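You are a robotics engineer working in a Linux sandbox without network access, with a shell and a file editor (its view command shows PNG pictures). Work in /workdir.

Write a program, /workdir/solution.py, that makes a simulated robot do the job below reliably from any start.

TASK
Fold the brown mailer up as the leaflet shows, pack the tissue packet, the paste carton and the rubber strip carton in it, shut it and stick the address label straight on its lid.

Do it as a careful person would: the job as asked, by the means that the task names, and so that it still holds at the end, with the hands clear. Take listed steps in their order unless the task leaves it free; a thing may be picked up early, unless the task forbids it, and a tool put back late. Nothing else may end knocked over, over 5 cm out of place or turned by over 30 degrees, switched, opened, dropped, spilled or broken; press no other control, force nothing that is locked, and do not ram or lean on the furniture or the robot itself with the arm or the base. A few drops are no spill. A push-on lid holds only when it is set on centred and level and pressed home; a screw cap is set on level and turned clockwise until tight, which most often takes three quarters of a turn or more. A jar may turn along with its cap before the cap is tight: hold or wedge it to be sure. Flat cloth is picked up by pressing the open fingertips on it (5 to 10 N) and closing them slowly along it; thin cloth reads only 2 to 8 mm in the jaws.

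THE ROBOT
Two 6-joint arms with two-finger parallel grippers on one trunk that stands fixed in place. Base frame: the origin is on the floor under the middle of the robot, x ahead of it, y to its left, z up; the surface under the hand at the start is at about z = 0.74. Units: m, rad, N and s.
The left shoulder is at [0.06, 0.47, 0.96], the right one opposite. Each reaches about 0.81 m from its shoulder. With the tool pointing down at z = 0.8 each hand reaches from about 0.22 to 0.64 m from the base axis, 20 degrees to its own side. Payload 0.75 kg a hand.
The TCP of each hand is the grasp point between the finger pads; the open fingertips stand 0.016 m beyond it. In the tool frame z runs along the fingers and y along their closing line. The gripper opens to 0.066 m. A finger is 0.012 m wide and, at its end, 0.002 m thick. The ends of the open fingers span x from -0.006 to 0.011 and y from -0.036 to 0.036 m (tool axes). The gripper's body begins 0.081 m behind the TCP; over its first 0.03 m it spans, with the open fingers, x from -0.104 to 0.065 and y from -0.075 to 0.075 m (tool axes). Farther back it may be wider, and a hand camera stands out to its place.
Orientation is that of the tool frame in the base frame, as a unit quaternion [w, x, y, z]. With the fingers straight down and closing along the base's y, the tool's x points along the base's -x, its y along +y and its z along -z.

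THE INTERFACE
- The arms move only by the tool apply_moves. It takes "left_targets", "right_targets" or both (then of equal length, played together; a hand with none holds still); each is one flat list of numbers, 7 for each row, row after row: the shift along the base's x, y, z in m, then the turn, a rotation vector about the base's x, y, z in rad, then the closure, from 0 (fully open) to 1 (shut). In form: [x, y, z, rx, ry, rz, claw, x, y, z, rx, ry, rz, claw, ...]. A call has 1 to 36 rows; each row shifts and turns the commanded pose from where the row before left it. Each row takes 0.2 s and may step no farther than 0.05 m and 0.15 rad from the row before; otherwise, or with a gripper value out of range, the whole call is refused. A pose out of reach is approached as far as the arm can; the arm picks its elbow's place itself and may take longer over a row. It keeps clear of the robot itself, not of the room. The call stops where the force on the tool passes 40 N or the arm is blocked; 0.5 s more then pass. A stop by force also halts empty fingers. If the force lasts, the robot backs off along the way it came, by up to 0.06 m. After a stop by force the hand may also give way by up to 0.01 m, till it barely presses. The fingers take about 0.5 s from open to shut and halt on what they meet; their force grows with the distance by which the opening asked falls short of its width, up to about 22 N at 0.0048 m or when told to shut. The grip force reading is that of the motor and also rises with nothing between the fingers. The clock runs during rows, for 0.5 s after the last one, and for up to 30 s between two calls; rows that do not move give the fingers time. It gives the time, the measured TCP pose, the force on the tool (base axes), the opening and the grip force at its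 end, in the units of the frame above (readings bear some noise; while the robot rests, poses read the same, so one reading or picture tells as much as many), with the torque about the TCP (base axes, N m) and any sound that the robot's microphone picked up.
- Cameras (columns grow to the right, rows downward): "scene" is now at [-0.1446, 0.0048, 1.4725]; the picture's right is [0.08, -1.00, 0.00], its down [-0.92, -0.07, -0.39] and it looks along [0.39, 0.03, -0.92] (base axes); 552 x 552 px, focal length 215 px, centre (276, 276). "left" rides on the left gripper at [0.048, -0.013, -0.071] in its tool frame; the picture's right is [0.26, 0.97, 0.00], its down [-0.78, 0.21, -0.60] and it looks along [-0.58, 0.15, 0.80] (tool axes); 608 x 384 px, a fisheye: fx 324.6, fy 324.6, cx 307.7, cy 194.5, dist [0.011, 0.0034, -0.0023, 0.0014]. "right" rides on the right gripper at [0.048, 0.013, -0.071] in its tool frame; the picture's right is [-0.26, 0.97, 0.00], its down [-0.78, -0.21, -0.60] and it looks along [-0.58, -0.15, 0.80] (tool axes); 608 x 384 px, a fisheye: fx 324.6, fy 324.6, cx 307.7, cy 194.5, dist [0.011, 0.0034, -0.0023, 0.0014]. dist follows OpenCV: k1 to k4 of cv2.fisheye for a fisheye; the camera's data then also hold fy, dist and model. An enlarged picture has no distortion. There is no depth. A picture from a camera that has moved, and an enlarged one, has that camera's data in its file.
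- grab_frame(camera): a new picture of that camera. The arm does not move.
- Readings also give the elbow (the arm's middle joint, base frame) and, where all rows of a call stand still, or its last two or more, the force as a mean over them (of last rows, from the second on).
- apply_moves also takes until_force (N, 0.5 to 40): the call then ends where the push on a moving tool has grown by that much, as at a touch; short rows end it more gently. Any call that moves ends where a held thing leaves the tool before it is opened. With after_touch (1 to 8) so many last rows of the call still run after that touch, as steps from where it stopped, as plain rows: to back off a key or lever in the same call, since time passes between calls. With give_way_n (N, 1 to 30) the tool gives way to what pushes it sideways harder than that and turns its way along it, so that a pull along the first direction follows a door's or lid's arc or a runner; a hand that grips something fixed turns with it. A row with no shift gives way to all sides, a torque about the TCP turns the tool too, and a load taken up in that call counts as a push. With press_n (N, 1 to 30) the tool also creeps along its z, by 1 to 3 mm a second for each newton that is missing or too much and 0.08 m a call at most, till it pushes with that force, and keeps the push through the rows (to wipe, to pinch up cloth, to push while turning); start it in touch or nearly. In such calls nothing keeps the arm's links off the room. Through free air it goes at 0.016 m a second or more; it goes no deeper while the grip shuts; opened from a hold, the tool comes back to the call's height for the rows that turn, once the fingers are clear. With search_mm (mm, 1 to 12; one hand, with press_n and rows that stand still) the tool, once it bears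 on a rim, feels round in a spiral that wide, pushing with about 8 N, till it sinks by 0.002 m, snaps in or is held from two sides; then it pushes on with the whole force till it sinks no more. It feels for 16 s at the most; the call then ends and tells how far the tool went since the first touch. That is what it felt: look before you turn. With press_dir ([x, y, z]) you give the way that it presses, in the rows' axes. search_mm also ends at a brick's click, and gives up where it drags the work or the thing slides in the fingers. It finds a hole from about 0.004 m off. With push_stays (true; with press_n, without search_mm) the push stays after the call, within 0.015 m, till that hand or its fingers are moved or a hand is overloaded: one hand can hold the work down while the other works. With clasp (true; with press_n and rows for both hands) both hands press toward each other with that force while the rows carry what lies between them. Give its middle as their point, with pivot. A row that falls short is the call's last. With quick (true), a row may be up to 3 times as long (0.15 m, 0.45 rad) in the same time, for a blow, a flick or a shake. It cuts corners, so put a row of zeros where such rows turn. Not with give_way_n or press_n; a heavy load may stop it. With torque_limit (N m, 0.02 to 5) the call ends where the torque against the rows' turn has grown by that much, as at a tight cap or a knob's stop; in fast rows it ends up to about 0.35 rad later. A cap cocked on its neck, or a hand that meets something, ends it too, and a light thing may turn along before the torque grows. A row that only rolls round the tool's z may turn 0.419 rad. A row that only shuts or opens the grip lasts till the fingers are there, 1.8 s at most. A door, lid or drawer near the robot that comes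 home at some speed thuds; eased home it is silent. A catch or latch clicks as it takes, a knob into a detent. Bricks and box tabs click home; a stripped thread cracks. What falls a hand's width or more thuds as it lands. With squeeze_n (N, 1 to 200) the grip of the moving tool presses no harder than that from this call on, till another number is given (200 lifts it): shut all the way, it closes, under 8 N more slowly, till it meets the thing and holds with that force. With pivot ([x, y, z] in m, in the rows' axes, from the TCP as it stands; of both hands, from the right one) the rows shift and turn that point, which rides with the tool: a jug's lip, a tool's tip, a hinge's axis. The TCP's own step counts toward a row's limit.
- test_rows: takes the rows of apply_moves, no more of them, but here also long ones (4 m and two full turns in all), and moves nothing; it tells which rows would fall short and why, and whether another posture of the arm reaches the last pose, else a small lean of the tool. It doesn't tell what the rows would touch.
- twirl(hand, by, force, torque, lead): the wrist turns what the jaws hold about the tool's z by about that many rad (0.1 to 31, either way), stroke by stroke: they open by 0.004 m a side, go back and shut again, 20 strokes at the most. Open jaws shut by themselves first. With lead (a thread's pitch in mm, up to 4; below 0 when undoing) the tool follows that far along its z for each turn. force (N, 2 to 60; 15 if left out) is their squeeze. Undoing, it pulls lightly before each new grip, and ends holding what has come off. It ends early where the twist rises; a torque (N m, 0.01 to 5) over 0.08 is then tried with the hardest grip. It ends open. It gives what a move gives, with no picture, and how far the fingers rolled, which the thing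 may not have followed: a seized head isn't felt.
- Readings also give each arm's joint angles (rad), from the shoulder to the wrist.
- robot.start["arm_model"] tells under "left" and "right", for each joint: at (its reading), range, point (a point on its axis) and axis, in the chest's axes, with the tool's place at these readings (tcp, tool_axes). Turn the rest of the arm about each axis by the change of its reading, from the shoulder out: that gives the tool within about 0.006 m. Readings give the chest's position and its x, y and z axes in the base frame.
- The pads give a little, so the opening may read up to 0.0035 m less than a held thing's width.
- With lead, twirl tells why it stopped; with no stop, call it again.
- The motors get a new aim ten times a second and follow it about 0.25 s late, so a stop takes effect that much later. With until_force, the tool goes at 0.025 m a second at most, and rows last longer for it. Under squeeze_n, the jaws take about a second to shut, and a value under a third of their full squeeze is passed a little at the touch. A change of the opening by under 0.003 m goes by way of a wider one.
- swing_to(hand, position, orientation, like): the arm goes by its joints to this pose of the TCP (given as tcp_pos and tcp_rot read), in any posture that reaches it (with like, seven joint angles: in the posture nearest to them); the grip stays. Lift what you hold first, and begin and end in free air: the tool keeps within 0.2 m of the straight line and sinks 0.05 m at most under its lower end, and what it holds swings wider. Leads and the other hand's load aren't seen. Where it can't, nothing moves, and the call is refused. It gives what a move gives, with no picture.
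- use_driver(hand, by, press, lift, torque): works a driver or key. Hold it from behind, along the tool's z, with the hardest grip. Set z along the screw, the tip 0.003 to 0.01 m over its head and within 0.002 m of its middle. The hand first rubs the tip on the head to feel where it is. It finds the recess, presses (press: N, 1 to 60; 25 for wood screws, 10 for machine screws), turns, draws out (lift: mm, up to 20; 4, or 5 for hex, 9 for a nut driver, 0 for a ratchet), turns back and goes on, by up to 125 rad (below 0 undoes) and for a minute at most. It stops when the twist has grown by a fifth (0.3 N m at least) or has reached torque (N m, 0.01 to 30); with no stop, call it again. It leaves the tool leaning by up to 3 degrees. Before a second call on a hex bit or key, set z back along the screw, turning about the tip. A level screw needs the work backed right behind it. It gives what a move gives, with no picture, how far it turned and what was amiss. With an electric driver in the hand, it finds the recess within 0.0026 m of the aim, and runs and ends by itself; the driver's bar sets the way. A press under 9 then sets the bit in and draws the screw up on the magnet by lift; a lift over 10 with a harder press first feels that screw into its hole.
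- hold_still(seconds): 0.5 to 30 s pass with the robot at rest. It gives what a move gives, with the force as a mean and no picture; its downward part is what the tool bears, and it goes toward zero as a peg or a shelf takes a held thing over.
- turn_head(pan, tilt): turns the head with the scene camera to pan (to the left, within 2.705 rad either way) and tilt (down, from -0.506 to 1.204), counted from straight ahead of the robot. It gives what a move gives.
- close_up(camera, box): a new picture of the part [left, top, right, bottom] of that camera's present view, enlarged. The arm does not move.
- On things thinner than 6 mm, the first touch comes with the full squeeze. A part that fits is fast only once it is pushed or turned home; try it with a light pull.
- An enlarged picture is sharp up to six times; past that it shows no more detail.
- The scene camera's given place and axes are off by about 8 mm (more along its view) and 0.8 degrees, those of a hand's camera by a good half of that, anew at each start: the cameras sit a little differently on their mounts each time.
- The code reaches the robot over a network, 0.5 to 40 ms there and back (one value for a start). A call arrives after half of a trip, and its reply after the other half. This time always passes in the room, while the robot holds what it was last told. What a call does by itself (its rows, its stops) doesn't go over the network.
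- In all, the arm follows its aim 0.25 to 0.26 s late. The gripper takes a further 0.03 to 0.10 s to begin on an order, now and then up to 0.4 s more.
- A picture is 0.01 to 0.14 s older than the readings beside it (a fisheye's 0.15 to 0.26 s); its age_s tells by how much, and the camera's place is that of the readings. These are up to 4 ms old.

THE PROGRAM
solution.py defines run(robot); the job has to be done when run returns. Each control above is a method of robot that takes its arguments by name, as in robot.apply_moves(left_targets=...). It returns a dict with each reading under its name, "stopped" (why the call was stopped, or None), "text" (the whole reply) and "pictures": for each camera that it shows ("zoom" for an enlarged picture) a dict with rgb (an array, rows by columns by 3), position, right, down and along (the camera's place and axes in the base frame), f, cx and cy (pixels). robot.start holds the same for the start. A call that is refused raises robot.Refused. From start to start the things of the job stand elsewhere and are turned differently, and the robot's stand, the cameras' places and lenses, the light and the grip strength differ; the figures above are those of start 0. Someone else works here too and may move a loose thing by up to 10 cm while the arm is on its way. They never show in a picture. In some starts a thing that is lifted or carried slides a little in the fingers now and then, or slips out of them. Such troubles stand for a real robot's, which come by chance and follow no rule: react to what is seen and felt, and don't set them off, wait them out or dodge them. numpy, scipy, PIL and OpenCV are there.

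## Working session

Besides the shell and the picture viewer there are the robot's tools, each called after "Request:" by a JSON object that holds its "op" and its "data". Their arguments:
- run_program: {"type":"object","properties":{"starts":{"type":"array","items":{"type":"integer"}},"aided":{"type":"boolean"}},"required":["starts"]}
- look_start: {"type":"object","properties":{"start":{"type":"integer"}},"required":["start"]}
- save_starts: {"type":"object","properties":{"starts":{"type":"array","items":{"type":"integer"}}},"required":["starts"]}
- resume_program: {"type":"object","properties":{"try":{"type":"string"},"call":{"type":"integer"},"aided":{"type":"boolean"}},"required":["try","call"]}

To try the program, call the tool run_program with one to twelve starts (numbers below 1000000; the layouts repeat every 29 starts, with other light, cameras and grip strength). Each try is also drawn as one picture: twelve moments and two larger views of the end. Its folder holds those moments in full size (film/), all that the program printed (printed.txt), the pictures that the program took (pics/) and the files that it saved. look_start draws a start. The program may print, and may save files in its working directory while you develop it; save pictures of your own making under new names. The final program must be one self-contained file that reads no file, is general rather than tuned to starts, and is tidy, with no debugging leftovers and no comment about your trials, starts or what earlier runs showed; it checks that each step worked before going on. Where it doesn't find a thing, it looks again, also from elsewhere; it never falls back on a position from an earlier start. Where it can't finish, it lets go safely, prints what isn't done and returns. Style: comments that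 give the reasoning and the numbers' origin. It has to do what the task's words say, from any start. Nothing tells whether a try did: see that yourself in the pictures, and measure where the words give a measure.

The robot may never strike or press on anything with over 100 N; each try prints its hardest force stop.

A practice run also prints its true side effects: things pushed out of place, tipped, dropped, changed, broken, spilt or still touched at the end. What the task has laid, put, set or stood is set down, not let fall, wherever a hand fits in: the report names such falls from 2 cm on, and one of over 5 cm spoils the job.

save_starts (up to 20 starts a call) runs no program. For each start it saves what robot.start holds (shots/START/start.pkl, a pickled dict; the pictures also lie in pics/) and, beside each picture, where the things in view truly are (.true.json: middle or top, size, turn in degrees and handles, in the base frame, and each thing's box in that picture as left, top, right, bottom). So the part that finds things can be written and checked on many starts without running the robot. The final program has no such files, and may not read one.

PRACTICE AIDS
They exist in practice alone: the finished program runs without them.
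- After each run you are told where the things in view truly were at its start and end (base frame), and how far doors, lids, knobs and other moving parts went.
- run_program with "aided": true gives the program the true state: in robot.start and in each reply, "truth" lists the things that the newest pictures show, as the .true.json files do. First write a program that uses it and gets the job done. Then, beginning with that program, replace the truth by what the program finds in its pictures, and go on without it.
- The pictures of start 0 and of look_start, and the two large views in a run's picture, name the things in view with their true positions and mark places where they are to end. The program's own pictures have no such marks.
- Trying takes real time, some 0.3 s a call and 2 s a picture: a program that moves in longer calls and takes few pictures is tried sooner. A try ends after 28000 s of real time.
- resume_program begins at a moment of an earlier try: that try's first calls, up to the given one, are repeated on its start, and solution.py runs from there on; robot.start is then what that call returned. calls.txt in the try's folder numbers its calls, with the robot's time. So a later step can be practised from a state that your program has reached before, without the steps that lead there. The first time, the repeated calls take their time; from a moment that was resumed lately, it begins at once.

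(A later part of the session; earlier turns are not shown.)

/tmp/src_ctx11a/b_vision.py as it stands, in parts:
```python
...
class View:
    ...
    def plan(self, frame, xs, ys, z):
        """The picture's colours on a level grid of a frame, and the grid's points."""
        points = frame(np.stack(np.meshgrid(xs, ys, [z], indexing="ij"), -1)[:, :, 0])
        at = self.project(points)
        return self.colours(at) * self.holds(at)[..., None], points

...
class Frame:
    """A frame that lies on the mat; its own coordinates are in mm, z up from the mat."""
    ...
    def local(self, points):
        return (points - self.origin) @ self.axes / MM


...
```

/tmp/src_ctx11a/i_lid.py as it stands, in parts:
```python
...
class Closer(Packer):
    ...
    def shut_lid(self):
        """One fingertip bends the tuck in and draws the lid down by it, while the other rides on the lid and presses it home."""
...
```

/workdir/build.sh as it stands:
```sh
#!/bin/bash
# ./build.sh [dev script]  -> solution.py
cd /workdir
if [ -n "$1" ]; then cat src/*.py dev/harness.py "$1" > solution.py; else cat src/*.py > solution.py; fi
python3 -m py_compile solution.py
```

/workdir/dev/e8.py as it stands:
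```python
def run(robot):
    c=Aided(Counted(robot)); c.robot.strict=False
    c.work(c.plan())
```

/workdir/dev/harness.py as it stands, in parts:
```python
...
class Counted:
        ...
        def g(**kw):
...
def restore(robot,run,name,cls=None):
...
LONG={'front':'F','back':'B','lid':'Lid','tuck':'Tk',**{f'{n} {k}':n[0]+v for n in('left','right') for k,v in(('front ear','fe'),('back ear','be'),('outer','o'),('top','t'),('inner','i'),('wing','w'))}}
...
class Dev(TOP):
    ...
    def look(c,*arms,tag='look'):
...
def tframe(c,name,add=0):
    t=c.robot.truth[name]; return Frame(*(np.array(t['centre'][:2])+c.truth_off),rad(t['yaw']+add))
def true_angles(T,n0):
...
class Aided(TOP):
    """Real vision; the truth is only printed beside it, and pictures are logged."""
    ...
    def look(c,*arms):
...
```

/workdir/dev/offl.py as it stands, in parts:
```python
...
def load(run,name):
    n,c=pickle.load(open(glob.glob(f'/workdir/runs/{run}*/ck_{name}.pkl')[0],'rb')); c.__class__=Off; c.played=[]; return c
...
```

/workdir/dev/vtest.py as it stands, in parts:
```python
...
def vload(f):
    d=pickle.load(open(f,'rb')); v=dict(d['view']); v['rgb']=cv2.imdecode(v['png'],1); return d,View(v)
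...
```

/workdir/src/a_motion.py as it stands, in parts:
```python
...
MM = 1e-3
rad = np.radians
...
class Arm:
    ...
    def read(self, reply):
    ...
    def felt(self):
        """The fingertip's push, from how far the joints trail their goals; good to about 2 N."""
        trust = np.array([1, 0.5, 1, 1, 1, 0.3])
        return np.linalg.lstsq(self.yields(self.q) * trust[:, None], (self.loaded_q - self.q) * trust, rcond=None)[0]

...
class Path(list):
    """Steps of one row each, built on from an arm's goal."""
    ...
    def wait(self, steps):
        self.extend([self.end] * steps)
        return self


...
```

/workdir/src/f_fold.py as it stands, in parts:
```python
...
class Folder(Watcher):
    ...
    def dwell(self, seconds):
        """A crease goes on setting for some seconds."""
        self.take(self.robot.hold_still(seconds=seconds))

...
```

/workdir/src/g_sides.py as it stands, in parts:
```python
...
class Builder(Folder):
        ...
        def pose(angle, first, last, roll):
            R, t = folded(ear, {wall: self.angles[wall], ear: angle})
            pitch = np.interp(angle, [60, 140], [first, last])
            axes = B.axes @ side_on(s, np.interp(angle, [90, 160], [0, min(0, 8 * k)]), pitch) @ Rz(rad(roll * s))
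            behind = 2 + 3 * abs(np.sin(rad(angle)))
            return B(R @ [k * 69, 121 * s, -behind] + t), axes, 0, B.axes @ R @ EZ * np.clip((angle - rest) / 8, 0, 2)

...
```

```bash
cd /workdir; sed -n 150,407p src/a_motion.py
```

```text
    if near is None:
        return q
    flipped = np.array([q1, q2, q3, q4 + np.pi, -q5, q6 + np.pi])
    return min((near + wrap(q - near), near + wrap(flipped - near)), key=lambda v: abs(v - near).sum())


def sag(side, q):
    """Lead that the arm's own weight takes at each joint (masses and rates fitted to readings)."""
    _, R, axes, at = forward(side, q)
    masses = ((0.8, 0.3 * at[1] + 0.7 * at[2], 2), (0.73, 0.45 * at[2] + 0.55 * at[3], 4),
              (0.75, at[3] + R @ [-0.019, 0, 0.095], 6))
    load = sum(m * 9.81 * np.cross(axes, p - at)[:, 2] * (np.arange(6) < n) for m, p, n in masses)
    return load * np.array([0, 3.6, 2.5, 10, 5, 0]) * 1e-3


def nominal_mount(side):
    """The hand camera's given place and axes in the tool frame."""
    axes = [[0.2562 * side, 0.9666, 0], [-0.776, 0.2054 * side, -0.5964], [-0.5765, 0.1531 * side, 0.8027]]
    return np.array([48.2, -12.75 * side, -71.4]) * MM, Rotation.from_matrix(np.array(axes).T).as_matrix()


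class Arm:
    """One arm: its readings, their calibration, and the pose it was last sent to."""

    def __init__(self, name, reply):
        self.name, self.side = name, 1 if name == "left" else -1
        self.offset = np.zeros(6)      # true joint angles less the read ones
        self.sense = np.zeros(6)       # way each joint last turned, -1 to 1
        # The camera's true place and axes in the tool frame, and how many points of the fingers' outlines bear that out.
        self.mount, self.mount_fit = nominal_mount(self.side), 0
        self.read(reply)
        self.gap = min(self.width, OPENING)
        # Per joint: a constant part of its aim's lead and its wind-up, learnt from each free move.
        self.lead = np.column_stack([np.zeros(6), WIND_UP])
        self.doubt = np.array([np.diag([0.003, 0.2 * w]) ** 2 for w in WIND_UP])
        self.learnt_at = self.q.copy()
        self.find_aim()
        self.let_be()

    def read(self, reply):
        get = lambda key: np.array(reply[f"{self.name}_{key}"], float)
        q = get("joint angles")[[0, 1, 3, 4, 5, 6]] * ([-1, 1, 1, -1, 1, -1] if self.side > 0 else 1)
        # The TCP is read finer than the joints, so it refines the three large joints.
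        tcp, _, axes, points = forward(self.side, q)
        q[:3] += np.linalg.lstsq(np.cross(axes[:3], tcp - points[:3]).T, get("tcp_pos") - tcp, rcond=0.1)[0]
        self.q, self.width = q, float(get("width"))
        force = get("mean force" if f"{self.name}_mean force" in reply else "wrist_force")
        # The force reading stands for the large joints' torques, the moment for the wrist's.
        self.torque = np.r_[np.cross(axes[:3], points[3] - points[:3]) @ force, axes[3:] @ get("moment")]
        self.force = force

    def pose(self):
        """Where the fingertip truly is, and the tool's axes."""
        tcp, R = forward(self.side, self.q + self.offset)[:2]
        return tcp + R @ TIP, R

    def let_be(self):
        """Take the present pose as the goal, which ends any push."""
        self.goal, self.goal_axes = self.pose()
        self.goal_q, self.loaded_q, self.push = self.q.copy(), self.q.copy(), np.zeros(3)

    def joints(self, tip, R, near=None):
        """Readings that put the fingertip at this pose; None if the arm can't take them."""
        q = inverse(self.side, tip - R @ TIP, R, None if near is None else near + self.offset)
        if q is None:
            return None
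        q = q - self.offset
        return q if np.all(q > JOINT_LOW) and np.all(q < JOINT_HIGH) else None

    def ease(self, tip, R):
        """How well the arm takes this pose (rad to spare): under 0 it can't, from 0.35 on it works well.

        A straight wrist is to be shunned like a joint's limit: there the rolls swing wildly. So is
        a straight elbow, with which the joints' friction reads as a force large enough to stop the robot.
        """
        q = self.joints(tip, R)
        bulk = tip + (BULK - TIP) @ R.T
        room = np.maximum(bulk[:, 0] - PLATFORM_X, bulk[:, 2] - PLATFORM_Z).min()
        return -1 if q is None else min(q[4], q[2] - 0.3, (q - JOINT_LOW).min() + 0.25, (JOINT_HIGH - q).min() + 0.25, room * 60)

    def choose(self, choices, poses):
        """The first of the choices whose poses(choice) the arm takes well, or else the best."""
        rated = [(min(0.35, *(self.ease(*pose) for pose in poses(choice))), -k) for k, choice in enumerate(choices)]
        return choices[-max(rated)[1]]

    def error(self):
        """From the fingertip to its goal; against a thing this is the push, about 1 N a mm."""
        return self.goal - self.pose()[0]

    def yields(self, q):
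        """How far each joint gives way for each newton at the fingertip."""
        tcp, R, axes, points = forward(self.side, q)
        return GIVE[:, None] * np.cross(axes, tcp + R @ TIP - points)

    def felt(self):
        """The fingertip's push, from how far the joints trail their goals; good to about 2 N."""
        trust = np.array([1, 0.5, 1, 1, 1, 0.3])
        return np.linalg.lstsq(self.yields(self.q) * trust[:, None], (self.loaded_q - self.q) * trust, rcond=None)[0]

    def find_aim(self):
        """The pose that the motors aim at, from the torques: at the start, and after a stop."""
        self.aim = forward(self.side, self.q + sag(self.side, self.q) + self.lead[:, 0]
                           - (self.torque - MID_TORQUE) * GIVE)[:2]
        self.doubt[:, 0, 0] += 0.002**2

    def learn(self):
        """Kalman step on the leads, from how far a free move ended off its goal."""
        travel = abs(self.q - self.learnt_at).sum()
        self.learnt_at = self.q.copy()
        for j in range(6):
            P = self.doubt[j] + np.diag([0.001 + 0.003 * min(travel, 1), 0.02 * WIND_UP[j]]) ** 2
            h = np.array([1, self.sense[j]])
            gain = P @ h / (h @ P @ h + 0.0007**2)
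            self.lead[j] += gain * np.clip(self.goal_q[j] - self.q[j], -0.02, 0.02)
            self.lead[j, 1] = np.clip(self.lead[j, 1], 0.3 * WIND_UP[j], 2 * WIND_UP[j])
            self.doubt[j] = P - np.outer(gain, h @ P)

    def rows(self, path):
        """Rows for apply_moves that take the true fingertip along (tip, axes, gap, push) steps.

        Each joint is aimed past its goal by the lead that weight, friction and the push take.
        """
        tcp, R = self.aim
        rows = []
        for tip, axes, gap, push in path:
            q = self.joints(tip, axes, self.goal_q)
            if q is None:
                raise Failed(f"the {self.name} hand can't reach {np.round(tip, 3)}")
            loaded = q + self.yields(q) @ push
            self.sense = np.clip(self.sense + (loaded - self.loaded_q) / 0.001, -1, 1)
            tcp2, R2 = forward(self.side, loaded + sag(self.side, q) + self.lead[:, 0] + self.sense * self.lead[:, 1])[:2]
            # A row's limits are 0.05 m and 0.15 rad; what is over goes into the next row.
            shift, spin = tcp2 - tcp, rotvec(R2 @ R.T)
            shift = np.round(shift * min(1, 0.049 / max(np.linalg.norm(shift), 1e-9)), 4)
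            spin = np.round(spin * min(1, 0.148 / max(np.linalg.norm(spin), 1e-9)), 3)
            tcp, R = tcp + shift, turn(spin) @ R
            rows += [*shift, *spin, closure(gap)]
            self.goal, self.goal_axes, self.goal_q, self.gap = np.array(tip), axes, q, gap
            self.loaded_q, self.push = loaded, push
        self.aim = tcp, R
        return [float(v) for v in rows]


class Path(list):
    """Steps of one row each, built on from an arm's goal."""

    def __init__(self, arm):
        super().__init__()
        self.arm, self.end = arm, (arm.goal, arm.goal_axes, arm.gap, arm.push)

    def to(self, tip=None, axes=None, gap=None, push=None, speed=0.12, steps=None):
        p0, R0, g0, f0 = self.end
        f1 = f0 if push is None else np.zeros(3) + push
        p1 = p0 if tip is None else np.asarray(tip, float)
        spin = np.zeros(3) if axes is None else rotvec(axes @ R0.T)
        g1 = g0 if gap is None else gap
        n = steps or int(max(1, np.ceil(np.linalg.norm(p1 - p0) / (speed * ROW_TIME)),
                             np.ceil(np.linalg.norm(spin) / min(0.11, speed)), np.ceil(abs(g1 - g0) / 0.02),
                             np.ceil(np.linalg.norm(f1 - f0) / 3)))
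        for k in np.arange(1, n + 1) / n:
            self.append((p0 + (p1 - p0) * k, turn(spin * k) @ R0, g0 + (g1 - g0) * k, f0 + (f1 - f0) * k))
        self.end = self[-1]
        return self

    def by(self, shift, **how):
        return self.to(self.end[0] + shift, **how)

    def wait(self, steps):
        self.extend([self.end] * steps)
        return self


class Rig:
    """The robot's calls, with both arms kept up to date."""

    def __init__(self, robot):
        self.robot = robot
        self.left, self.right = Arm("left", robot.start), Arm("right", robot.start)
        self.arms = (self.left, self.right)
        self.clicked, self.carried = False, None

    def take(self, reply):
        for arm in self.arms:
            arm.read(reply)
        self.clicked |= "click" in reply["text"]
        return reply

    def play(self, *paths, free=False):
        """Run paths side by side; `free` if they end in free air."""
        n, done = max(len(p) for p in paths), 0
        while done < n:
            targets = {}
            for path in paths:
                # 33 rows and three still ones, which let the arm come to rest and give a mean force.
                rows = path.arm.rows(path.wait(n - len(path))[done:done + 33])
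                targets[path.arm.name + "_targets"] = rows + [0, 0, 0, 0, 0, 0, rows[-1]] * 3
            reply = self.take(self.robot.apply_moves(**targets))
            for arm in self.arms:
                if f"{arm.name} hand out of reach" in reply["text"]:
                    arm.find_aim()
            why = reply["stopped"]
            if not why:
                done += 33
                continue
            row = re.search(r"row (\d+)", why)
            done = min(done + min(int(row[1]) if row else 1, 33), n) - 1
            self.regain({path.arm: path[done][2] for path in paths})
            if "left the tool" not in why or self.carried:
                for arm in self.arms:
                    arm.let_be()
                raise Blocked(why.split(" (the")[0].split(";")[0])
            # Card that slides through the jaws counts as a thing lost. Go on, and give the other hand its push back.
            paths += tuple(Path(arm) for arm in self.arms if all(arm is not path.arm for path in paths))
            done = min(done + 1, n - 1)
        for path in paths if free else ():
            if not path.arm.push.any():
                path.arm.learn()

    def regain(self, gaps):
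        """A stop resets the aims of both arms; that shows in the torques once they have been given rows again."""
        for arm in self.arms:
            arm.gap = gaps.get(arm, arm.gap)
        self.take(self.robot.apply_moves(**{arm.name + "_targets": [0, 0, 0, 0, 0, 0, closure(arm.gap)] * 3 for arm in self.arms}))
        for arm in self.arms:
            arm.find_aim()
            arm.loaded_q = arm.q.copy()

    def settle(self, *arms, within=1.0 * MM):
        """In free air, take out what is left between the fingertips and their goals.

        False if a hand stays well off: then it has met something, and what it learnt is void.
        """
        learnt = [arm.lead.copy() for arm in arms]
        for _ in range(3):
            off = [arm for arm in arms if np.linalg.norm(arm.error()) > within]
            if not off:
                break
            for arm in off:
                # A joint within an encoder's step (1.5 mrad) of its goal is left as it is.
                miss = arm.goal_q - arm.q
                arm.sense = np.where(abs(miss) > 0.0008, np.sign(miss), 0.7 * arm.sense)
            self.play(*[Path(arm).wait(1) for arm in off], free=True)
        if all(np.linalg.norm(arm.error()) < within + 4 * MM for arm in arms):
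            return True
        for arm, lead in zip(arms, learnt):
            arm.lead = lead
        return False

    def go(self, *paths, **how):
        """Run paths that end in free air, and settle there."""
        self.play(*paths, free=True)
        if not self.settle(*[p.arm for p in paths], **how):
            raise Blocked("a hand met something on its way")

    def picture(self, camera, box=None):
        if box is None:
            return View(self.robot.grab_frame(camera=camera)["pictures"][camera])
        return View(self.robot.close_up(camera=camera, box=[int(v) for v in box])["pictures"]["zoom"])
```

```bash
cd /workdir; cp -r src /tmp/src_ctx12a; cat >> dev/harness.py <<'EOF'
def lidstate(c):
    T=c.robot.truth; n0=c.robot.n; A=true_angles(T,n0); F=tframe(c,'brown mailer',90); m=T['brown mailer']; F0=Frame(*m['centre'][:2],rad(m['yaw']+90))
    o=' '.join('%s=%.0f'%(LONG[k],A[k]) for k in('front','back','lid','tuck','left wing','right wing') if k in A)
    for k in('left lid wing','right lid wing','tuck flap'):
        t=T.get('brown mailer '+k)
        if t and t['n']>=n0 and not(k[0]=='r' and ' lp' in o): o+=' %sp%s'%(k[0],F0.local(np.array(t['pivot']))[::2].round())
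    return o+' box%s'%np.r_[c.box.local(F.origin)[:2],np.degrees(F.yaw-c.box.yaw)].round()+(' tilt%d'%m['tilt'] if m['tilt']>1 else '')
class Lid(Aided):
    talk=0; chunk=7
    def play(c,*p,**k):
        if not c.talk: return Aided.play(c,*p,**k)
        n=max(len(q) for q in p); m=n if k.get('free') else c.chunk
        for i in range(0,n,m):
            ps=[]
            for q in p:
                r=Path(q.arm); r.extend(q.wait(n-len(q))[i:i+m]); r.end=r[-1]; ps.append(r)
            Aided.play(c,*ps,**k)
            if not k.get('free') or c.talk>1: print(c.robot.n,*['%s%s F%s'%(q.arm.name[0],c.box.local(q.arm.pose()[0]).round(),q.arm.felt().round()) for q in p],lidstate(c))
EOF
cat > dev/e1.py <<'EOF'
def run(robot):
    r=os.path.basename(os.getcwd()).split('_')[1]
    c=restore(robot,'087_'+r,'flaps',Lid); c.robot.strict=False; c.talk=1
    c.shut_lid(); c.dwell(2); print(lidstate(c)); c.talk=0; c.look(); print(lidstate(c))
EOF
./build.sh dev/e1.py
```

```text
(no output)
```

Request:
{"op": "resume_program", "data": {"try": "087_start23", "call": 408, "aided": true}}

```text
start 23: the program ran to its end; ended at 1181 s after 25 calls; force stops 0; side effects: none; picture: runs/088_start23/film.png
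truly, at the start (base frame, m): brown mailer middle [0.395, 0.035, 0.75], turned -90.0 degrees; tissue packet middle [0.52, 0.418, 0.757], turned -74.0 degrees; brown mailer inside top [0.399, 0.035, 0.752], turned -90.0 degrees; paste carton middle [0.621, 0.195, 0.758], turned -72.0 degrees; rubber strip carton middle [0.31, 0.295, 0.757], turned -99.0 degrees; address label middle [0.466, -0.285, 0.824], turned -90.0 degrees; brown mailer right front ear middle [0.32, -0.075, 0.75], turned to -0.0 degrees (shut 90.0, open 0.0); brown mailer right outer wall middle [0.394, -0.087, 0.75], turned to 0.0 degrees (shut 90.0, open 0.0); brown mailer right wall top middle [0.394, -0.12, 0.75], turned to -0.0 degrees (shut 90.0, open 0.0); brown mailer right inner wall middle [0.394, -0.151, 0.75], turned to -0.0 degrees (shut 90.0, open 0.0); brown mailer front wall middle [0.319, 0.036, 0.75], turned to 0.0 degrees (shut 90.0, open 0.0); brown mailer right back ear middle [0.47, -0.076, 0.75], turned to 0.0 degrees (shut 90.0, open 0.0); brown mailer left inner wall middle [0.396, 0.221, 0.75], turned to -0.0 degrees (shut 90.0, open 0.0); brown mailer left wall top middle [0.396, 0.19, 0.75], turned to -0.0 degrees (shut 90.0, open 0.0); brown mailer back wall middle [0.472, 0.035, 0.75], turned to -0.0 degrees (shut 90.0, open 0.0); packing board middle [0.467, 0.035, 0.744], turned -90.0 degrees
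truly, at the end (base frame, m): brown mailer middle [0.382, 0.013, 0.75], turned -92.0 degrees; tissue packet middle [0.411, 0.011, 0.76], turned -92.0 degrees; brown mailer inside top [0.386, 0.013, 0.752], turned -92.0 degrees; paste carton middle [0.384, 0.046, 0.761], turned 88.0 degrees; rubber strip carton middle [0.365, -0.033, 0.76], turned -92.0 degrees; address label middle [0.466, -0.285, 0.824], turned -90.0 degrees; bare wing panel middle [0.44, -0.595, 0.753], turned 90.0 degrees; label feeder middle [0.526, -0.286, 0.786], turned -90.0 degrees; bare tail panel middle [0.44, -0.67, 0.753], turned -90.0 degrees; brown mailer left wall top middle [0.386, 0.103, 0.809], turned to 81.4 degrees (shut 90.0, open 0.0); brown mailer left lid wing middle [0.382, 0.093, 0.819], turned to 93.9 degrees (shut 90.0, open 0.0); brown mailer left front ear middle [0.358, 0.104, 0.778], turned to 89.4 degrees (shut 90.0, open 0.0); brown mailer left outer wall middle [0.386, 0.106, 0.78], turned to 89.6 degrees (shut 90.0, open 0.0); brown mailer left inner wall middle [0.385, 0.099, 0.781], turned to 97.8 degrees (shut 90.0, open 0.0); brown mailer right wall top middle [0.379, -0.077, 0.809], turned to 80.4 degrees (shut 90.0, open 0.0); brown mailer left back ear middle [0.412, 0.102, 0.777], turned to 89.4 degrees (shut 90.0, open 0.0)
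truly, parts that move: brown mailer right front ear turns from 90 (shut) to 0 (open) degrees: -0 at the start, -53.2 to 156.3 on the way, 89.4 at the end; brown mailer right outer wall turns from 90 (shut) to 0 (open) degrees: 0 at the start, -2.6 to 90.5 on the way, 89.6 at the end; brown mailer right wall top turns from 90 (shut) to 0 (open) degrees: -0 at the start, -0 to 80.6 on the way, 80.4 at the end; brown mailer right inner wall turns from 90 (shut) to 0 (open) degrees: -0 at the start, -0 to 112 on the way, 98.8 at the end; brown mailer front wall turns from 90 (shut) to 0 (open) degrees: 0 at the start, 0 to 146.3 on the way, 88.8 at the end; brown mailer right back ear turns from 90 (shut) to 0 (open) degrees: 0 at the start, -7.1 to 158.3 on the way, 89.4 at the end; brown mailer left inner wall turns from 90 (shut) to 0 (open) degrees: -0 at the start, -0 to 108.3 on the way, 97.8 at the end; brown mailer left wall top turns from 90 (shut) to 0 (open) degrees: -0 at the start, -0 to 82.2 on the way, 81.4 at the end
410 l[18 0 161] F[-3 3 2] F=88 B=88 Lid=8 Tk=68 lw=94 rw=94 lp[45 104] tp[40 151] box[1 0 0]
411 l[-6 0 145] F[-2 3 1] F=88 B=91 Lid=17 Tk=84 lw=94 rw=94 lp[32 101] tp[17 146] box[1 0 0]
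412 l[-9 1 143] F[-2 3 0] F=88 B=91 Lid=19 Tk=84 lw=94 rw=94 lp[30 101] tp[14 146] box[1 0 0]
416 l[-21 1 129] F[-1 3 0] r[35 -24 110] F[0 -1 1] F=88 B=91 Lid=28 Tk=92 lw=94 rw=94 lp[24 98] tp[1 139] box[1 0 0]
417 l[-28 1 116] F[0 2 -1] r[23 -25 103] F[0 0 0] F=88 B=91 Lid=36 Tk=99 lw=94 rw=94 lp[19 95] tp[-9 133] box[1 0 0]
418 l[-35 0 103] F[3 2 0] r[16 -24 99] F[0 -1 1] F=88 B=91 Lid=45 Tk=104 lw=94 rw=94 lp[13 90] tp[-21 123] box[2 0 0]
419 l[-36 1 93] F[2 2 0] r[12 -25 98] F[-1 0 0] F=88 B=91 Lid=52 Tk=98 lw=94 rw=94 lp[11 86] tp[-28 114] box[9 -1 -2]
420 l[-41 1 81] F[3 1 0] r[7 -24 92] F[-1 -2 0] F=88 B=91 Lid=60 Tk=93 lw=94 rw=94 lp[8 81] tp[-35 103] box[10 -1 -2]
421 l[-43 1 72] F[5 0 0] r[4 -25 87] F[-2 -3 0] F=88 B=91 Lid=67 Tk=90 rw=94 rp[4 76] tp[-39 93] box[11 -1 -2]
422 l[-44 1 68] F[5 0 1] r[-1 -25 81] F[-2 -3 0] F=88 B=91 Lid=74 Tk=75 rw=94 rp[3 71] tp[-43 83] box[13 -1 -3]
423 l[-41 4 68] F[3 0 2] r[-5 -26 72] F[-2 -3 -1] F=88 B=91 Lid=82 Tk=57 rw=94 rp[2 64] tp[-45 70] box[13 -1 -3]
425 r[-4 -25 70] F[-2 -2 -5] F=88 B=91 Lid=84 Tk=44 rw=94 rp[2 63] tp[-45 66] box[13 -1 -3]
426 r[-1 -25 69] F[-2 -3 -7] F=88 B=91 Lid=85 Tk=40 rw=94 rp[2 62] tp[-45 65] box[13 -1 -3]
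F=89 B=91 Lid=75 Tk=49 rw=94 rp[3 70] tp[-43 82] box[13 -1 -3]
 L432 B=91 Lid=94 Tk=83 lw=65/94 rw=82 (385 13 -2)  
F=89 B=91 lw=94 lp[11 86] box[0 1 0]
```

Request:
{"op": "resume_program", "data": {"try": "087_start27", "call": 343, "aided": true}}

```text
start 27: the program ran to its end; ended at 1044 s after 26 calls; force stops 0; side effects: none; picture: runs/089_start27/film.png
truly, at the start (base frame, m): brown mailer middle [0.389, 0.076, 0.75], turned -90.0 degrees; tissue packet middle [0.604, 0.388, 0.757], turned 16.0 degrees; brown mailer inside top [0.393, 0.076, 0.752], turned -90.0 degrees; paste carton middle [0.347, 0.349, 0.758], turned 10.0 degrees; rubber strip carton middle [0.355, 0.432, 0.757], turned 22.0 degrees; address label middle [0.464, -0.243, 0.824], turned -90.0 degrees; brown mailer right front ear middle [0.315, -0.035, 0.75], turned to -0.0 degrees (shut 90.0, open 0.0); brown mailer right outer wall middle [0.39, -0.046, 0.75], turned to 0.0 degrees (shut 90.0, open 0.0); brown mailer right wall top middle [0.391, -0.079, 0.75], turned to -0.0 degrees (shut 90.0, open 0.0); brown mailer right inner wall middle [0.391, -0.11, 0.75], turned to -0.0 degrees (shut 90.0, open 0.0); brown mailer right back ear middle [0.465, -0.034, 0.75], turned to 0.0 degrees (shut 90.0, open 0.0); brown mailer front wall middle [0.313, 0.076, 0.75], turned to 0.0 degrees (shut 90.0, open 0.0); brown mailer left inner wall middle [0.388, 0.263, 0.75], turned to -0.0 degrees (shut 90.0, open 0.0); brown mailer back wall middle [0.466, 0.077, 0.75], turned to -0.0 degrees (shut 90.0, open 0.0); packing board middle [0.461, 0.077, 0.744], turned -90.0 degrees; brown mailer left wall top middle [0.388, 0.231, 0.75], turned to -0.0 degrees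 (shut 90.0, open 0.0)
truly, at the end (base frame, m): brown mailer middle [0.368, 0.018, 0.75], turned -90.0 degrees; tissue packet middle [0.398, 0.018, 0.76], turned 90.0 degrees; brown mailer inside top [0.372, 0.017, 0.752], turned -90.0 degrees; paste carton middle [0.37, 0.054, 0.761], turned 90.0 degrees; rubber strip carton middle [0.356, -0.023, 0.76], turned 90.0 degrees; address label middle [0.464, -0.243, 0.824], turned -90.0 degrees; bare wing panel middle [0.439, -0.545, 0.753], turned 90.0 degrees; bare tail panel middle [0.44, -0.62, 0.753], turned -90.0 degrees; label feeder middle [0.525, -0.243, 0.786], turned -90.0 degrees; brown mailer left wall top middle [0.369, 0.108, 0.809], turned to 81.0 degrees (shut 90.0, open 0.0); bare wing panel middle [0.439, -0.7, 0.753], turned -90.0 degrees; brown mailer left front ear middle [0.339, 0.108, 0.78], turned to 89.4 degrees (shut 90.0, open 0.0); brown mailer left outer wall middle [0.369, 0.111, 0.78], turned to 89.6 degrees (shut 90.0, open 0.0); brown mailer left lid wing middle [0.365, 0.097, 0.798], turned to 98.0 degrees (shut 90.0, open 0.0); brown mailer left inner wall middle [0.369, 0.104, 0.781], turned to 98.2 degrees (shut 90.0, open 0.0); ring weight middle [0.57, -0.56, 0.75], turned -90.0 degrees
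truly, parts that move: brown mailer right front ear turns from 90 (shut) to 0 (open) degrees: -0 at the start, -39.7 to 157.2 on the way, 89.4 at the end; brown mailer right outer wall turns from 90 (shut) to 0 (open) degrees: 0 at the start, 0 to 90.5 on the way, 89.6 at the end; brown mailer right wall top turns from 90 (shut) to 0 (open) degrees: -0 at the start, -0 to 82.4 on the way, 81.2 at the end; brown mailer right inner wall turns from 90 (shut) to 0 (open) degrees: -0 at the start, -0 to 108.5 on the way, 98 at the end; brown mailer right back ear turns from 90 (shut) to 0 (open) degrees: 0 at the start, -10.9 to 158.9 on the way, 89.4 at the end; brown mailer front wall turns from 90 (shut) to 0 (open) degrees: 0 at the start, 0 to 149.6 on the way, 85.4 at the end; brown mailer left inner wall turns from 90 (shut) to 0 (open) degrees: -0 at the start, -0 to 110.6 on the way, 98.2 at the end; brown mailer back wall turns from 90 (shut) to 0 (open) degrees: -0 at the start, -0 to 146.8 on the way, 91.3 at the end
347 l[23 -1 165] F[-1 0 0] F=86 B=86 Lid=6 Tk=69 lw=95 rw=95 lp[50 104] tp[49 151] box[1 -1 0]
348 l[-4 -2 149] F[1 -2 -3] F=86 B=91 Lid=12 Tk=84 lw=95 rw=95 lp[35 103] tp[25 149] box[1 -1 0]
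349 l[-6 -1 148] F[2 -3 -4] F=86 B=91 Lid=13 Tk=85 lw=95 rw=95 lp[34 102] tp[23 148] box[1 -1 0]
352 l[-16 -1 135] F[1 -4 -5] r[38 -25 109] F[-1 -1 1] F=86 B=91 Lid=15 Tk=98 lw=95 rw=95 lp[33 102] tp[20 147] box[1 -1 0]
353 l[-28 -1 114] F[2 -2 -2] r[27 -27 105] F[0 2 -1] F=86 B=91 Lid=28 Tk=107 lw=95 rw=95 lp[24 98] tp[2 140] box[1 -1 0]
354 l[-34 -2 100] F[4 -2 -3] r[20 -27 102] F[-2 0 -1] F=86 B=91 Lid=37 Tk=112 lw=95 rw=95 lp[18 94] tp[-11 132] box[1 -1 0]
355 l[-35 1 88] F[5 -6 -4] r[16 -28 100] F[-4 -1 -1] F=86 B=91 Lid=42 Tk=119 lw=95 rw=95 lp[15 92] tp[-17 126] box[1 -1 0]
356 l[-38 1 79] F[3 -3 -3] r[12 -27 95] F[-4 -1 -2] F=86 B=91 Lid=49 Tk=121 lw=95 rw=95 lp[12 88] tp[-25 118] box[1 -1 0]
357 l[-42 0 70] F[6 -5 -4] r[7 -27 91] F[-3 -1 -2] F=86 B=91 Lid=56 Tk=116 lw=95 rw=95 lp[8 83] tp[-31 109] box[2 -1 -1]
358 l[-43 0 66] F[6 -5 -3] r[7 -27 88] F[-5 -1 -5] F=86 B=91 Lid=59 Tk=114 lw=95 rw=95 lp[8 81] tp[-34 104] box[3 0 -1]
359 l[-45 0 64] F[6 -4 -2] r[7 -28 86] F[-5 0 -7] F=86 B=91 Lid=62 Tk=111 lw=95 rw=95 lp[7 79] tp[-36 100] box[3 0 -1]
361 r[2 -26 75] F[-5 -3 -7] F=86 B=91 Lid=77 Tk=99 rw=95 rp[2 69] tp[-43 79] box[3 0 -1]
362 r[4 -26 74] F[-7 -6 -8] F=86 B=91 Lid=77 Tk=99 rw=95 rp[2 69] tp[-43 78] box[3 0 -1]
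F=86 B=91 Lid=76 Tk=99 rw=95 rp[2 69] tp[-44 79] box[3 0 -1]
 L368 B=90 Lid=95 Tk=83 lw=80/98 rw=80 (376 15 -1)  
F=87 lw=98 lp[3 69] box[1 0 1]
```

```bash
cd /workdir; grep -n "def side_on" -A8 src/*.py; grep -n "def finger" -A8 src/*.py; grep -n "def leaning" -A6 src/*.py; grep -n "def aim" -A6 src/*.py
```

```text
src/a_motion.py:99:def side_on(side, ahead, pitch):
src/a_motion.py-100-    """Tool axes from that side, bracket up: pointing inward, `ahead` of that and `pitch` down (degrees)."""
src/a_motion.py-101-    a, p = rad(ahead), rad(pitch)
src/a_motion.py-102-    return point([np.cos(p) * np.sin(a), -side * np.cos(p) * np.cos(a), -np.sin(p)], EZ)
src/a_motion.py-103-
src/a_motion.py-104-
src/a_motion.py-105-def corner_drop(axes):
src/a_motion.py-106-    """How far (mm) the lowest corner of a 10 by 2 mm fingertip lies under its middle."""
src/a_motion.py-107-    return abs(axes[2, 0]) * 5 + abs(axes[2, 1]) * 2
src/a_motion.py:110:def finger(axes, gap, toward):
src/a_motion.py-111-    """From the point between the fingertips to the inner edge of the one that lies more `toward`."""
src/a_motion.py-112-    return axes[:, 1] * gap / 2 * np.sign(axes[:, 1] @ toward)
src/a_motion.py-113-
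src/a_motion.py-114-
src/a_motion.py-115-def closure(gap):
src/a_motion.py-116-    return float(np.clip(1 - gap / OPENING, 0, 1))
src/a_motion.py-117-
src/a_motion.py-118-
--
src/b_vision.py:176:def finger_edges(gap):
src/b_vision.py-177-    """Points on the outlines of both fingers as their camera sees them, in tool axes.
src/b_vision.py-178-
src/b_vision.py-179-    The tip's corners and the edges' slopes were triangulated from pictures at several openings.
src/b_vision.py-180-    """
src/b_vision.py-181-    rows = []
src/b_vision.py-182-    for s in (1, -1):
src/b_vision.py-183-        y = gap / 2
src/b_vision.py-184-        for start, way, lengths in (((8.4 * MM, y, 16 * MM), (-1, 0, 0), np.linspace(1.5, 8.3, 8)),
src/a_motion.py:94:def leaning(side, out, toward=0, roll=0):
src/a_motion.py-95-    """Tool axes with the hand leaning `out` to that side and `toward` the robot, rolled first (degrees)."""
src/a_motion.py-96-    return Rx(rad(-out * side)) @ Ry(rad(-toward)) @ Rz(rad(roll * side)) @ DOWN
src/a_motion.py-97-
src/a_motion.py-98-
src/a_motion.py-99-def side_on(side, ahead, pitch):
src/a_motion.py-100-    """Tool axes from that side, bracket up: pointing inward, `ahead` of that and `pitch` down (degrees)."""
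src/a_motion.py:56:def aim(z, y):
src/a_motion.py-57-    """Tool axes with the fingers along z, closing along y as nearly as can be."""
src/a_motion.py-58-    z = unit(z)
src/a_motion.py-59-    y = unit(np.asarray(y, float) - z * np.dot(y, z))
src/a_motion.py-60-    return np.column_stack([np.cross(y, z), y, z])
src/a_motion.py-61-
src/a_motion.py-62-
```

```bash
cd /workdir; cat dev/vtest.py | head -30; grep -h "t\[.*p\[" runs/08*/printed.txt; cat > /tmp/v5.py <<'EOF'
exec(open('/workdir/dev/vtest.py').read().split("if __name__")[0])
for r in ('086_start10','087_start7','087_start17','087_start27','087_start23'):
    o=''
    for f in sorted(glob.glob(f'/workdir/runs/{r}/d_*_spot.pkl'))[-3:]:
        d=pickle.load(open(f,'rb')); k=d['name']; t=d['truth'][k]; F=Frame(*(np.array(t['centre'][:2])+d['off']),rad(t['yaw'])); g=Frame(*d['goods'][k])
        o+=' | %s %d loc%s base%s yaw%.0f/%.0f'%(k[0],d['n'],F.local(g.origin)[:2].round(1),((g.origin-F.origin)[:2]/MM).round(1),np.degrees(g.yaw),t['yaw'])
    print(r[4:],o)
EOF
python3 /tmp/v5.py
```

```text
exec(open('/workdir/solution.py').read())
import sys
def vload(f):
    d=pickle.load(open(f,'rb')); v=dict(d['view']); v['rgb']=cv2.imdecode(v['png'],1); return d,View(v)
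def true_of(d):
    T=d['truth']; n0=d.get('n0',d['n']-1); A={}; m=T['brown mailer']; F=Frame(*m['centre'][:2],rad(m['yaw']+90))
    for k,s in LONG.items():
        t=T.get('brown mailer '+{v:n for n,v in SHORT.items()}[s])
        if t and t['n']>=n0: A[k]=t['now']
    for w,sg in(('front',-1),('back',1)):
        for side in('left','right'):
            t=T.get(f'brown mailer {side} {w} ear')
            if w not in A and t and t['n']>=n0:
                p=F.local(np.array(t['pivot'])); A[w]=np.degrees(np.arctan2(p[2]-1.3,sg*p[0]-47.5)) ; A['~'+w]=1
    return Frame(*(F.origin[:2]+d['off']),F.yaw),A
def draw(v,shape,poses,k=2,col=(255,0,255)):
    im=cv2.resize(v.rgb,None,fx=k,fy=k,interpolation=cv2.INTER_CUBIC); ch=shape.seen(poses,v.place)
    for p in v.project(shape.placed(poses,ch,shape.points)): cv2.circle(im,tuple(int(round(((u+.5)*k-.5)*8)) for u in p),8,col,-1,cv2.LINE_AA,3)
    return im
def one(f,pic=False):
    d,v=vload(f); t0=time.process_time(); o=Outlines(v,True); d.update(d.get('was',{})); box,A,q=fit_mailer(o,Frame(*d['box']),d['angles'],d.get('seen',d['angles']),24,12); F,T=true_of(d)
    print(f.split('runs/')[1][:-9],'q%.2f'%q,'d',F.local(box.origin)[:2],'%.1f'%np.degrees(box.yaw-F.yaw),' '.join('%s=%.0f/%s'%(LONG[k],a,('%.0f'%T[k]+'~'*('~'+k in T)) if k in T else 'e%.0f'%d['angles'].get(k,0)) for k,a in A.items() if abs(a-T.get(k,d['angles'].get(k,0)))>3),'%.0fs'%(time.process_time()-t0),flush=True)
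    return draw(v,MAILER,mailer_poses(box,A)) if pic else None
if __name__=='__main__' and len(sys.argv)>1:
    fs=sorted(f for a in sys.argv[2:] for f in glob.glob(f'/workdir/runs/{a}_look.pkl')); ims=[one(f,sys.argv[1]=='p') for f in fs]
    if sys.argv[1]=='p': cv2.imwrite('/workdir/my/a.png',np.hstack([i[150:1000] for i in ims])[...,::-1])
   t[31.2 1.8]91/0 p[-3 28.9]90/0 r[-14.5 -48.8]91/0
   t[33.1 -3]89/0 p[-0.4 27.6]90/0 r[-13.4 -44.6]89/0
   t[30.1 0.5]89/0 p[1.8 34.1]89/0 r[-15.8 -43.5]90/0
   t[31.4 0.1]90/0 p[3.7 38.2]90/0 r[-11.8 -40.7]90/0
   t[31.2 2.4]90/0 p[0.7 33]90/0 r[-15.7 -44.7]90/0
start10  | t 311 loc[4.9 4.1] base[4.1 -4.9] yaw88/-90 | p 333 loc[4.6 -1.8] base[4.7 -1.4] yaw5/6 | r 354 loc[4.2 -3.9] base[5 -2.9] yaw11/12
start7  | t 326 loc[-0.2 0] base[-0.2 0] yaw-0/0 | p 348 loc[-0.7 0.1] base[0.5 -0.5] yaw-42/138 | r 372 loc[-0.3 1.2] base[0.3 -1.2] yaw-1/180
start17  | t 287 loc[1.2 -4.3] base[-4.2 1.4] yaw57/-124 | p 306 loc[4.7 -0.7] base[-4.8 -0.3] yaw12/-169 | r 326 loc[4.3 1.3] base[-4.3 -1.3] yaw1/-180
start27  | t 250 loc[2.8 -2.8] base[3.5 -1.9] yaw16/16 | p 273 loc[2.3 -0.6] base[2.3 -0.5] yaw-0/1 | r 292 loc[2.9 -1.6] base[3.3 -0.4] yaw22/22
start23  | t 312 loc[-1.2 -1.9] base[-2.2 0.6] yaw-73/-74 | p 333 loc[-2.3 -0.2] base[-2.3 -0.1] yaw-2/-1 | r 356 loc[2 2] base[-2.1 -1.9] yaw-1/179
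```

```bash
cd /workdir; ./build.sh dev/e8.py; cat > /tmp/v6.py <<'EOF'
exec(open('/workdir/dev/vtest.py').read().split("if __name__")[0])
ims=[]
for f in ('087_start23/d_423','087_start27/d_359','087_start27/d_410','087_start7/d_443','087_start17/d_391','086_start10/d_*'):
    f=sorted(glob.glob(f'/workdir/runs/{f}_look.pkl'))[-1]; d,v=vload(f); B=Frame(*d['box'])
    xs,ys=np.arange(-110,70,0.7),np.arange(-110,110,0.7)
    c,_=v.plan(B,xs,ys,60); c=np.clip(c,0,255)[::-1,::-1]
    ims.append(np.uint8(np.clip(c*1.3,0,255)))
cv2.imwrite('/workdir/my/a.png',np.vstack([np.hstack(ims[:3]),np.hstack(ims[3:])])[...,::-1])
EOF
python3 /tmp/v6.py; sed -n 1,75p src/b_vision.py
```

```text
# ---------------------------------------------------------------- pictures

class View:
    """A picture with its camera's place and axes (columns: right, down, along)."""

    def __init__(self, data):
        self.rgb = np.asarray(data["rgb"])
        self.place = np.array(data["position"], float)
        self.axes = Rotation.from_matrix(np.array([data["right"], data["down"], data["along"]]).T).as_matrix()
        self.f = np.array([data["f"], data.get("fy", data["f"])])
        self.centre = np.array([data["cx"], data["cy"]]) - 0.5
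        self.dist = data.get("dist")
        self.size = np.array(self.rgb.shape[1::-1])
        self.smooth = cv2.GaussianBlur(self.rgb.astype(np.float32), (0, 0), 0.7)

    def project(self, points, nudge=None):
        """Pixels of points; `nudge` shifts and turns the camera first."""
        place, axes = self.place, self.axes
        if nudge is not None:
            place, axes = place + nudge[:3], turn(nudge[3:6]) @ axes
        P = (points - place) @ axes
        if self.dist is None:
            scale = 1 / np.maximum(P[..., 2], 1e-3)
        else:
            r = np.maximum(np.hypot(P[..., 0], P[..., 1]), 1e-9)
            angle = np.arctan2(r, P[..., 2])
            scale = angle * np.polyval([*self.dist[::-1], 1], angle**2) / r
        return P[..., :2] * scale[..., None] * self.f + self.centre

    def shift(self, nudge):
        self.place, self.axes = self.place + nudge[:3], turn(nudge[3:6]) @ self.axes

    def plan(self, frame, xs, ys, z):
        """The picture's colours on a level grid of a frame, and the grid's points."""
        points = frame(np.stack(np.meshgrid(xs, ys, [z], indexing="ij"), -1)[:, :, 0])
        at = self.project(points)
        return self.colours(at) * self.holds(at)[..., None], points

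    def holds(self, pixels):
        return np.all((pixels > 1) & (pixels < self.size - 2), axis=-1)

    def colours(self, pixels):
        at = [pixels[..., 1], pixels[..., 0]]
        return np.stack([map_coordinates(self.smooth[..., c], at, order=1, mode="nearest") for c in range(3)], -1)

    def find_edges(self, points, along, inner, reach, strength):
        """Seek each model edge point up to `reach` pixels across its edge.

        `inner` holds points on the thing's side of the edge. strength(far in, in, out, far out)
        rates a place by the colours beside it. Gives: found, pixel, outward normal.
        """
        at = self.project(points)
        tangent = self.project(points + along * 1e-4) - at
        normal = tangent[:, ::-1] * [1, -1] / np.maximum(np.linalg.norm(tangent, axis=1), 1e-9)[:, None]
        normal *= np.sign(np.sum((at - self.project(inner)) * normal, axis=1))[:, None]
        s = np.arange(-reach - 2.5, reach + 2.6, 0.5)
        line = at[:, None] + normal[:, None] * s[:, None]
        c = self.colours(line)
        score = strength(c[:, :-10], c[:, 4:-6], c[:, 6:-4], c[:, 10:]) * self.holds(line[:, 5:-5])
        k = np.clip(score.argmax(1), 1, score.shape[1] - 2)
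        a, b, d = (score[np.arange(len(k)), k + j] for j in (-1, 0, 1))
        peak = s[5:-5][k] + 0.5 * np.clip(0.5 * (a - d) / np.minimum(a - 2 * b + d, -1e-6), -1, 1)
        return b > 6, at + normal * peak[:, None], normal


def cardness(c):
    """1 on card and wood, -1 on the grey-green mat, 0 on other things, from deep shade to glare."""
    r, g, b = np.moveaxis(c, -1, 0)
    return ((r > g - 2) & (r > 1.15 * b + 15)) * 1.0 - ((g > 1.12 * r + 3) & (r > 0.45 * g) & (b < g))


def card_on_mat(far_in, inside, outside, far_out):
    return (inside[..., 0] - outside[..., 0]) * (cardness(far_in) > 0) * (cardness(far_out) < 0)
```

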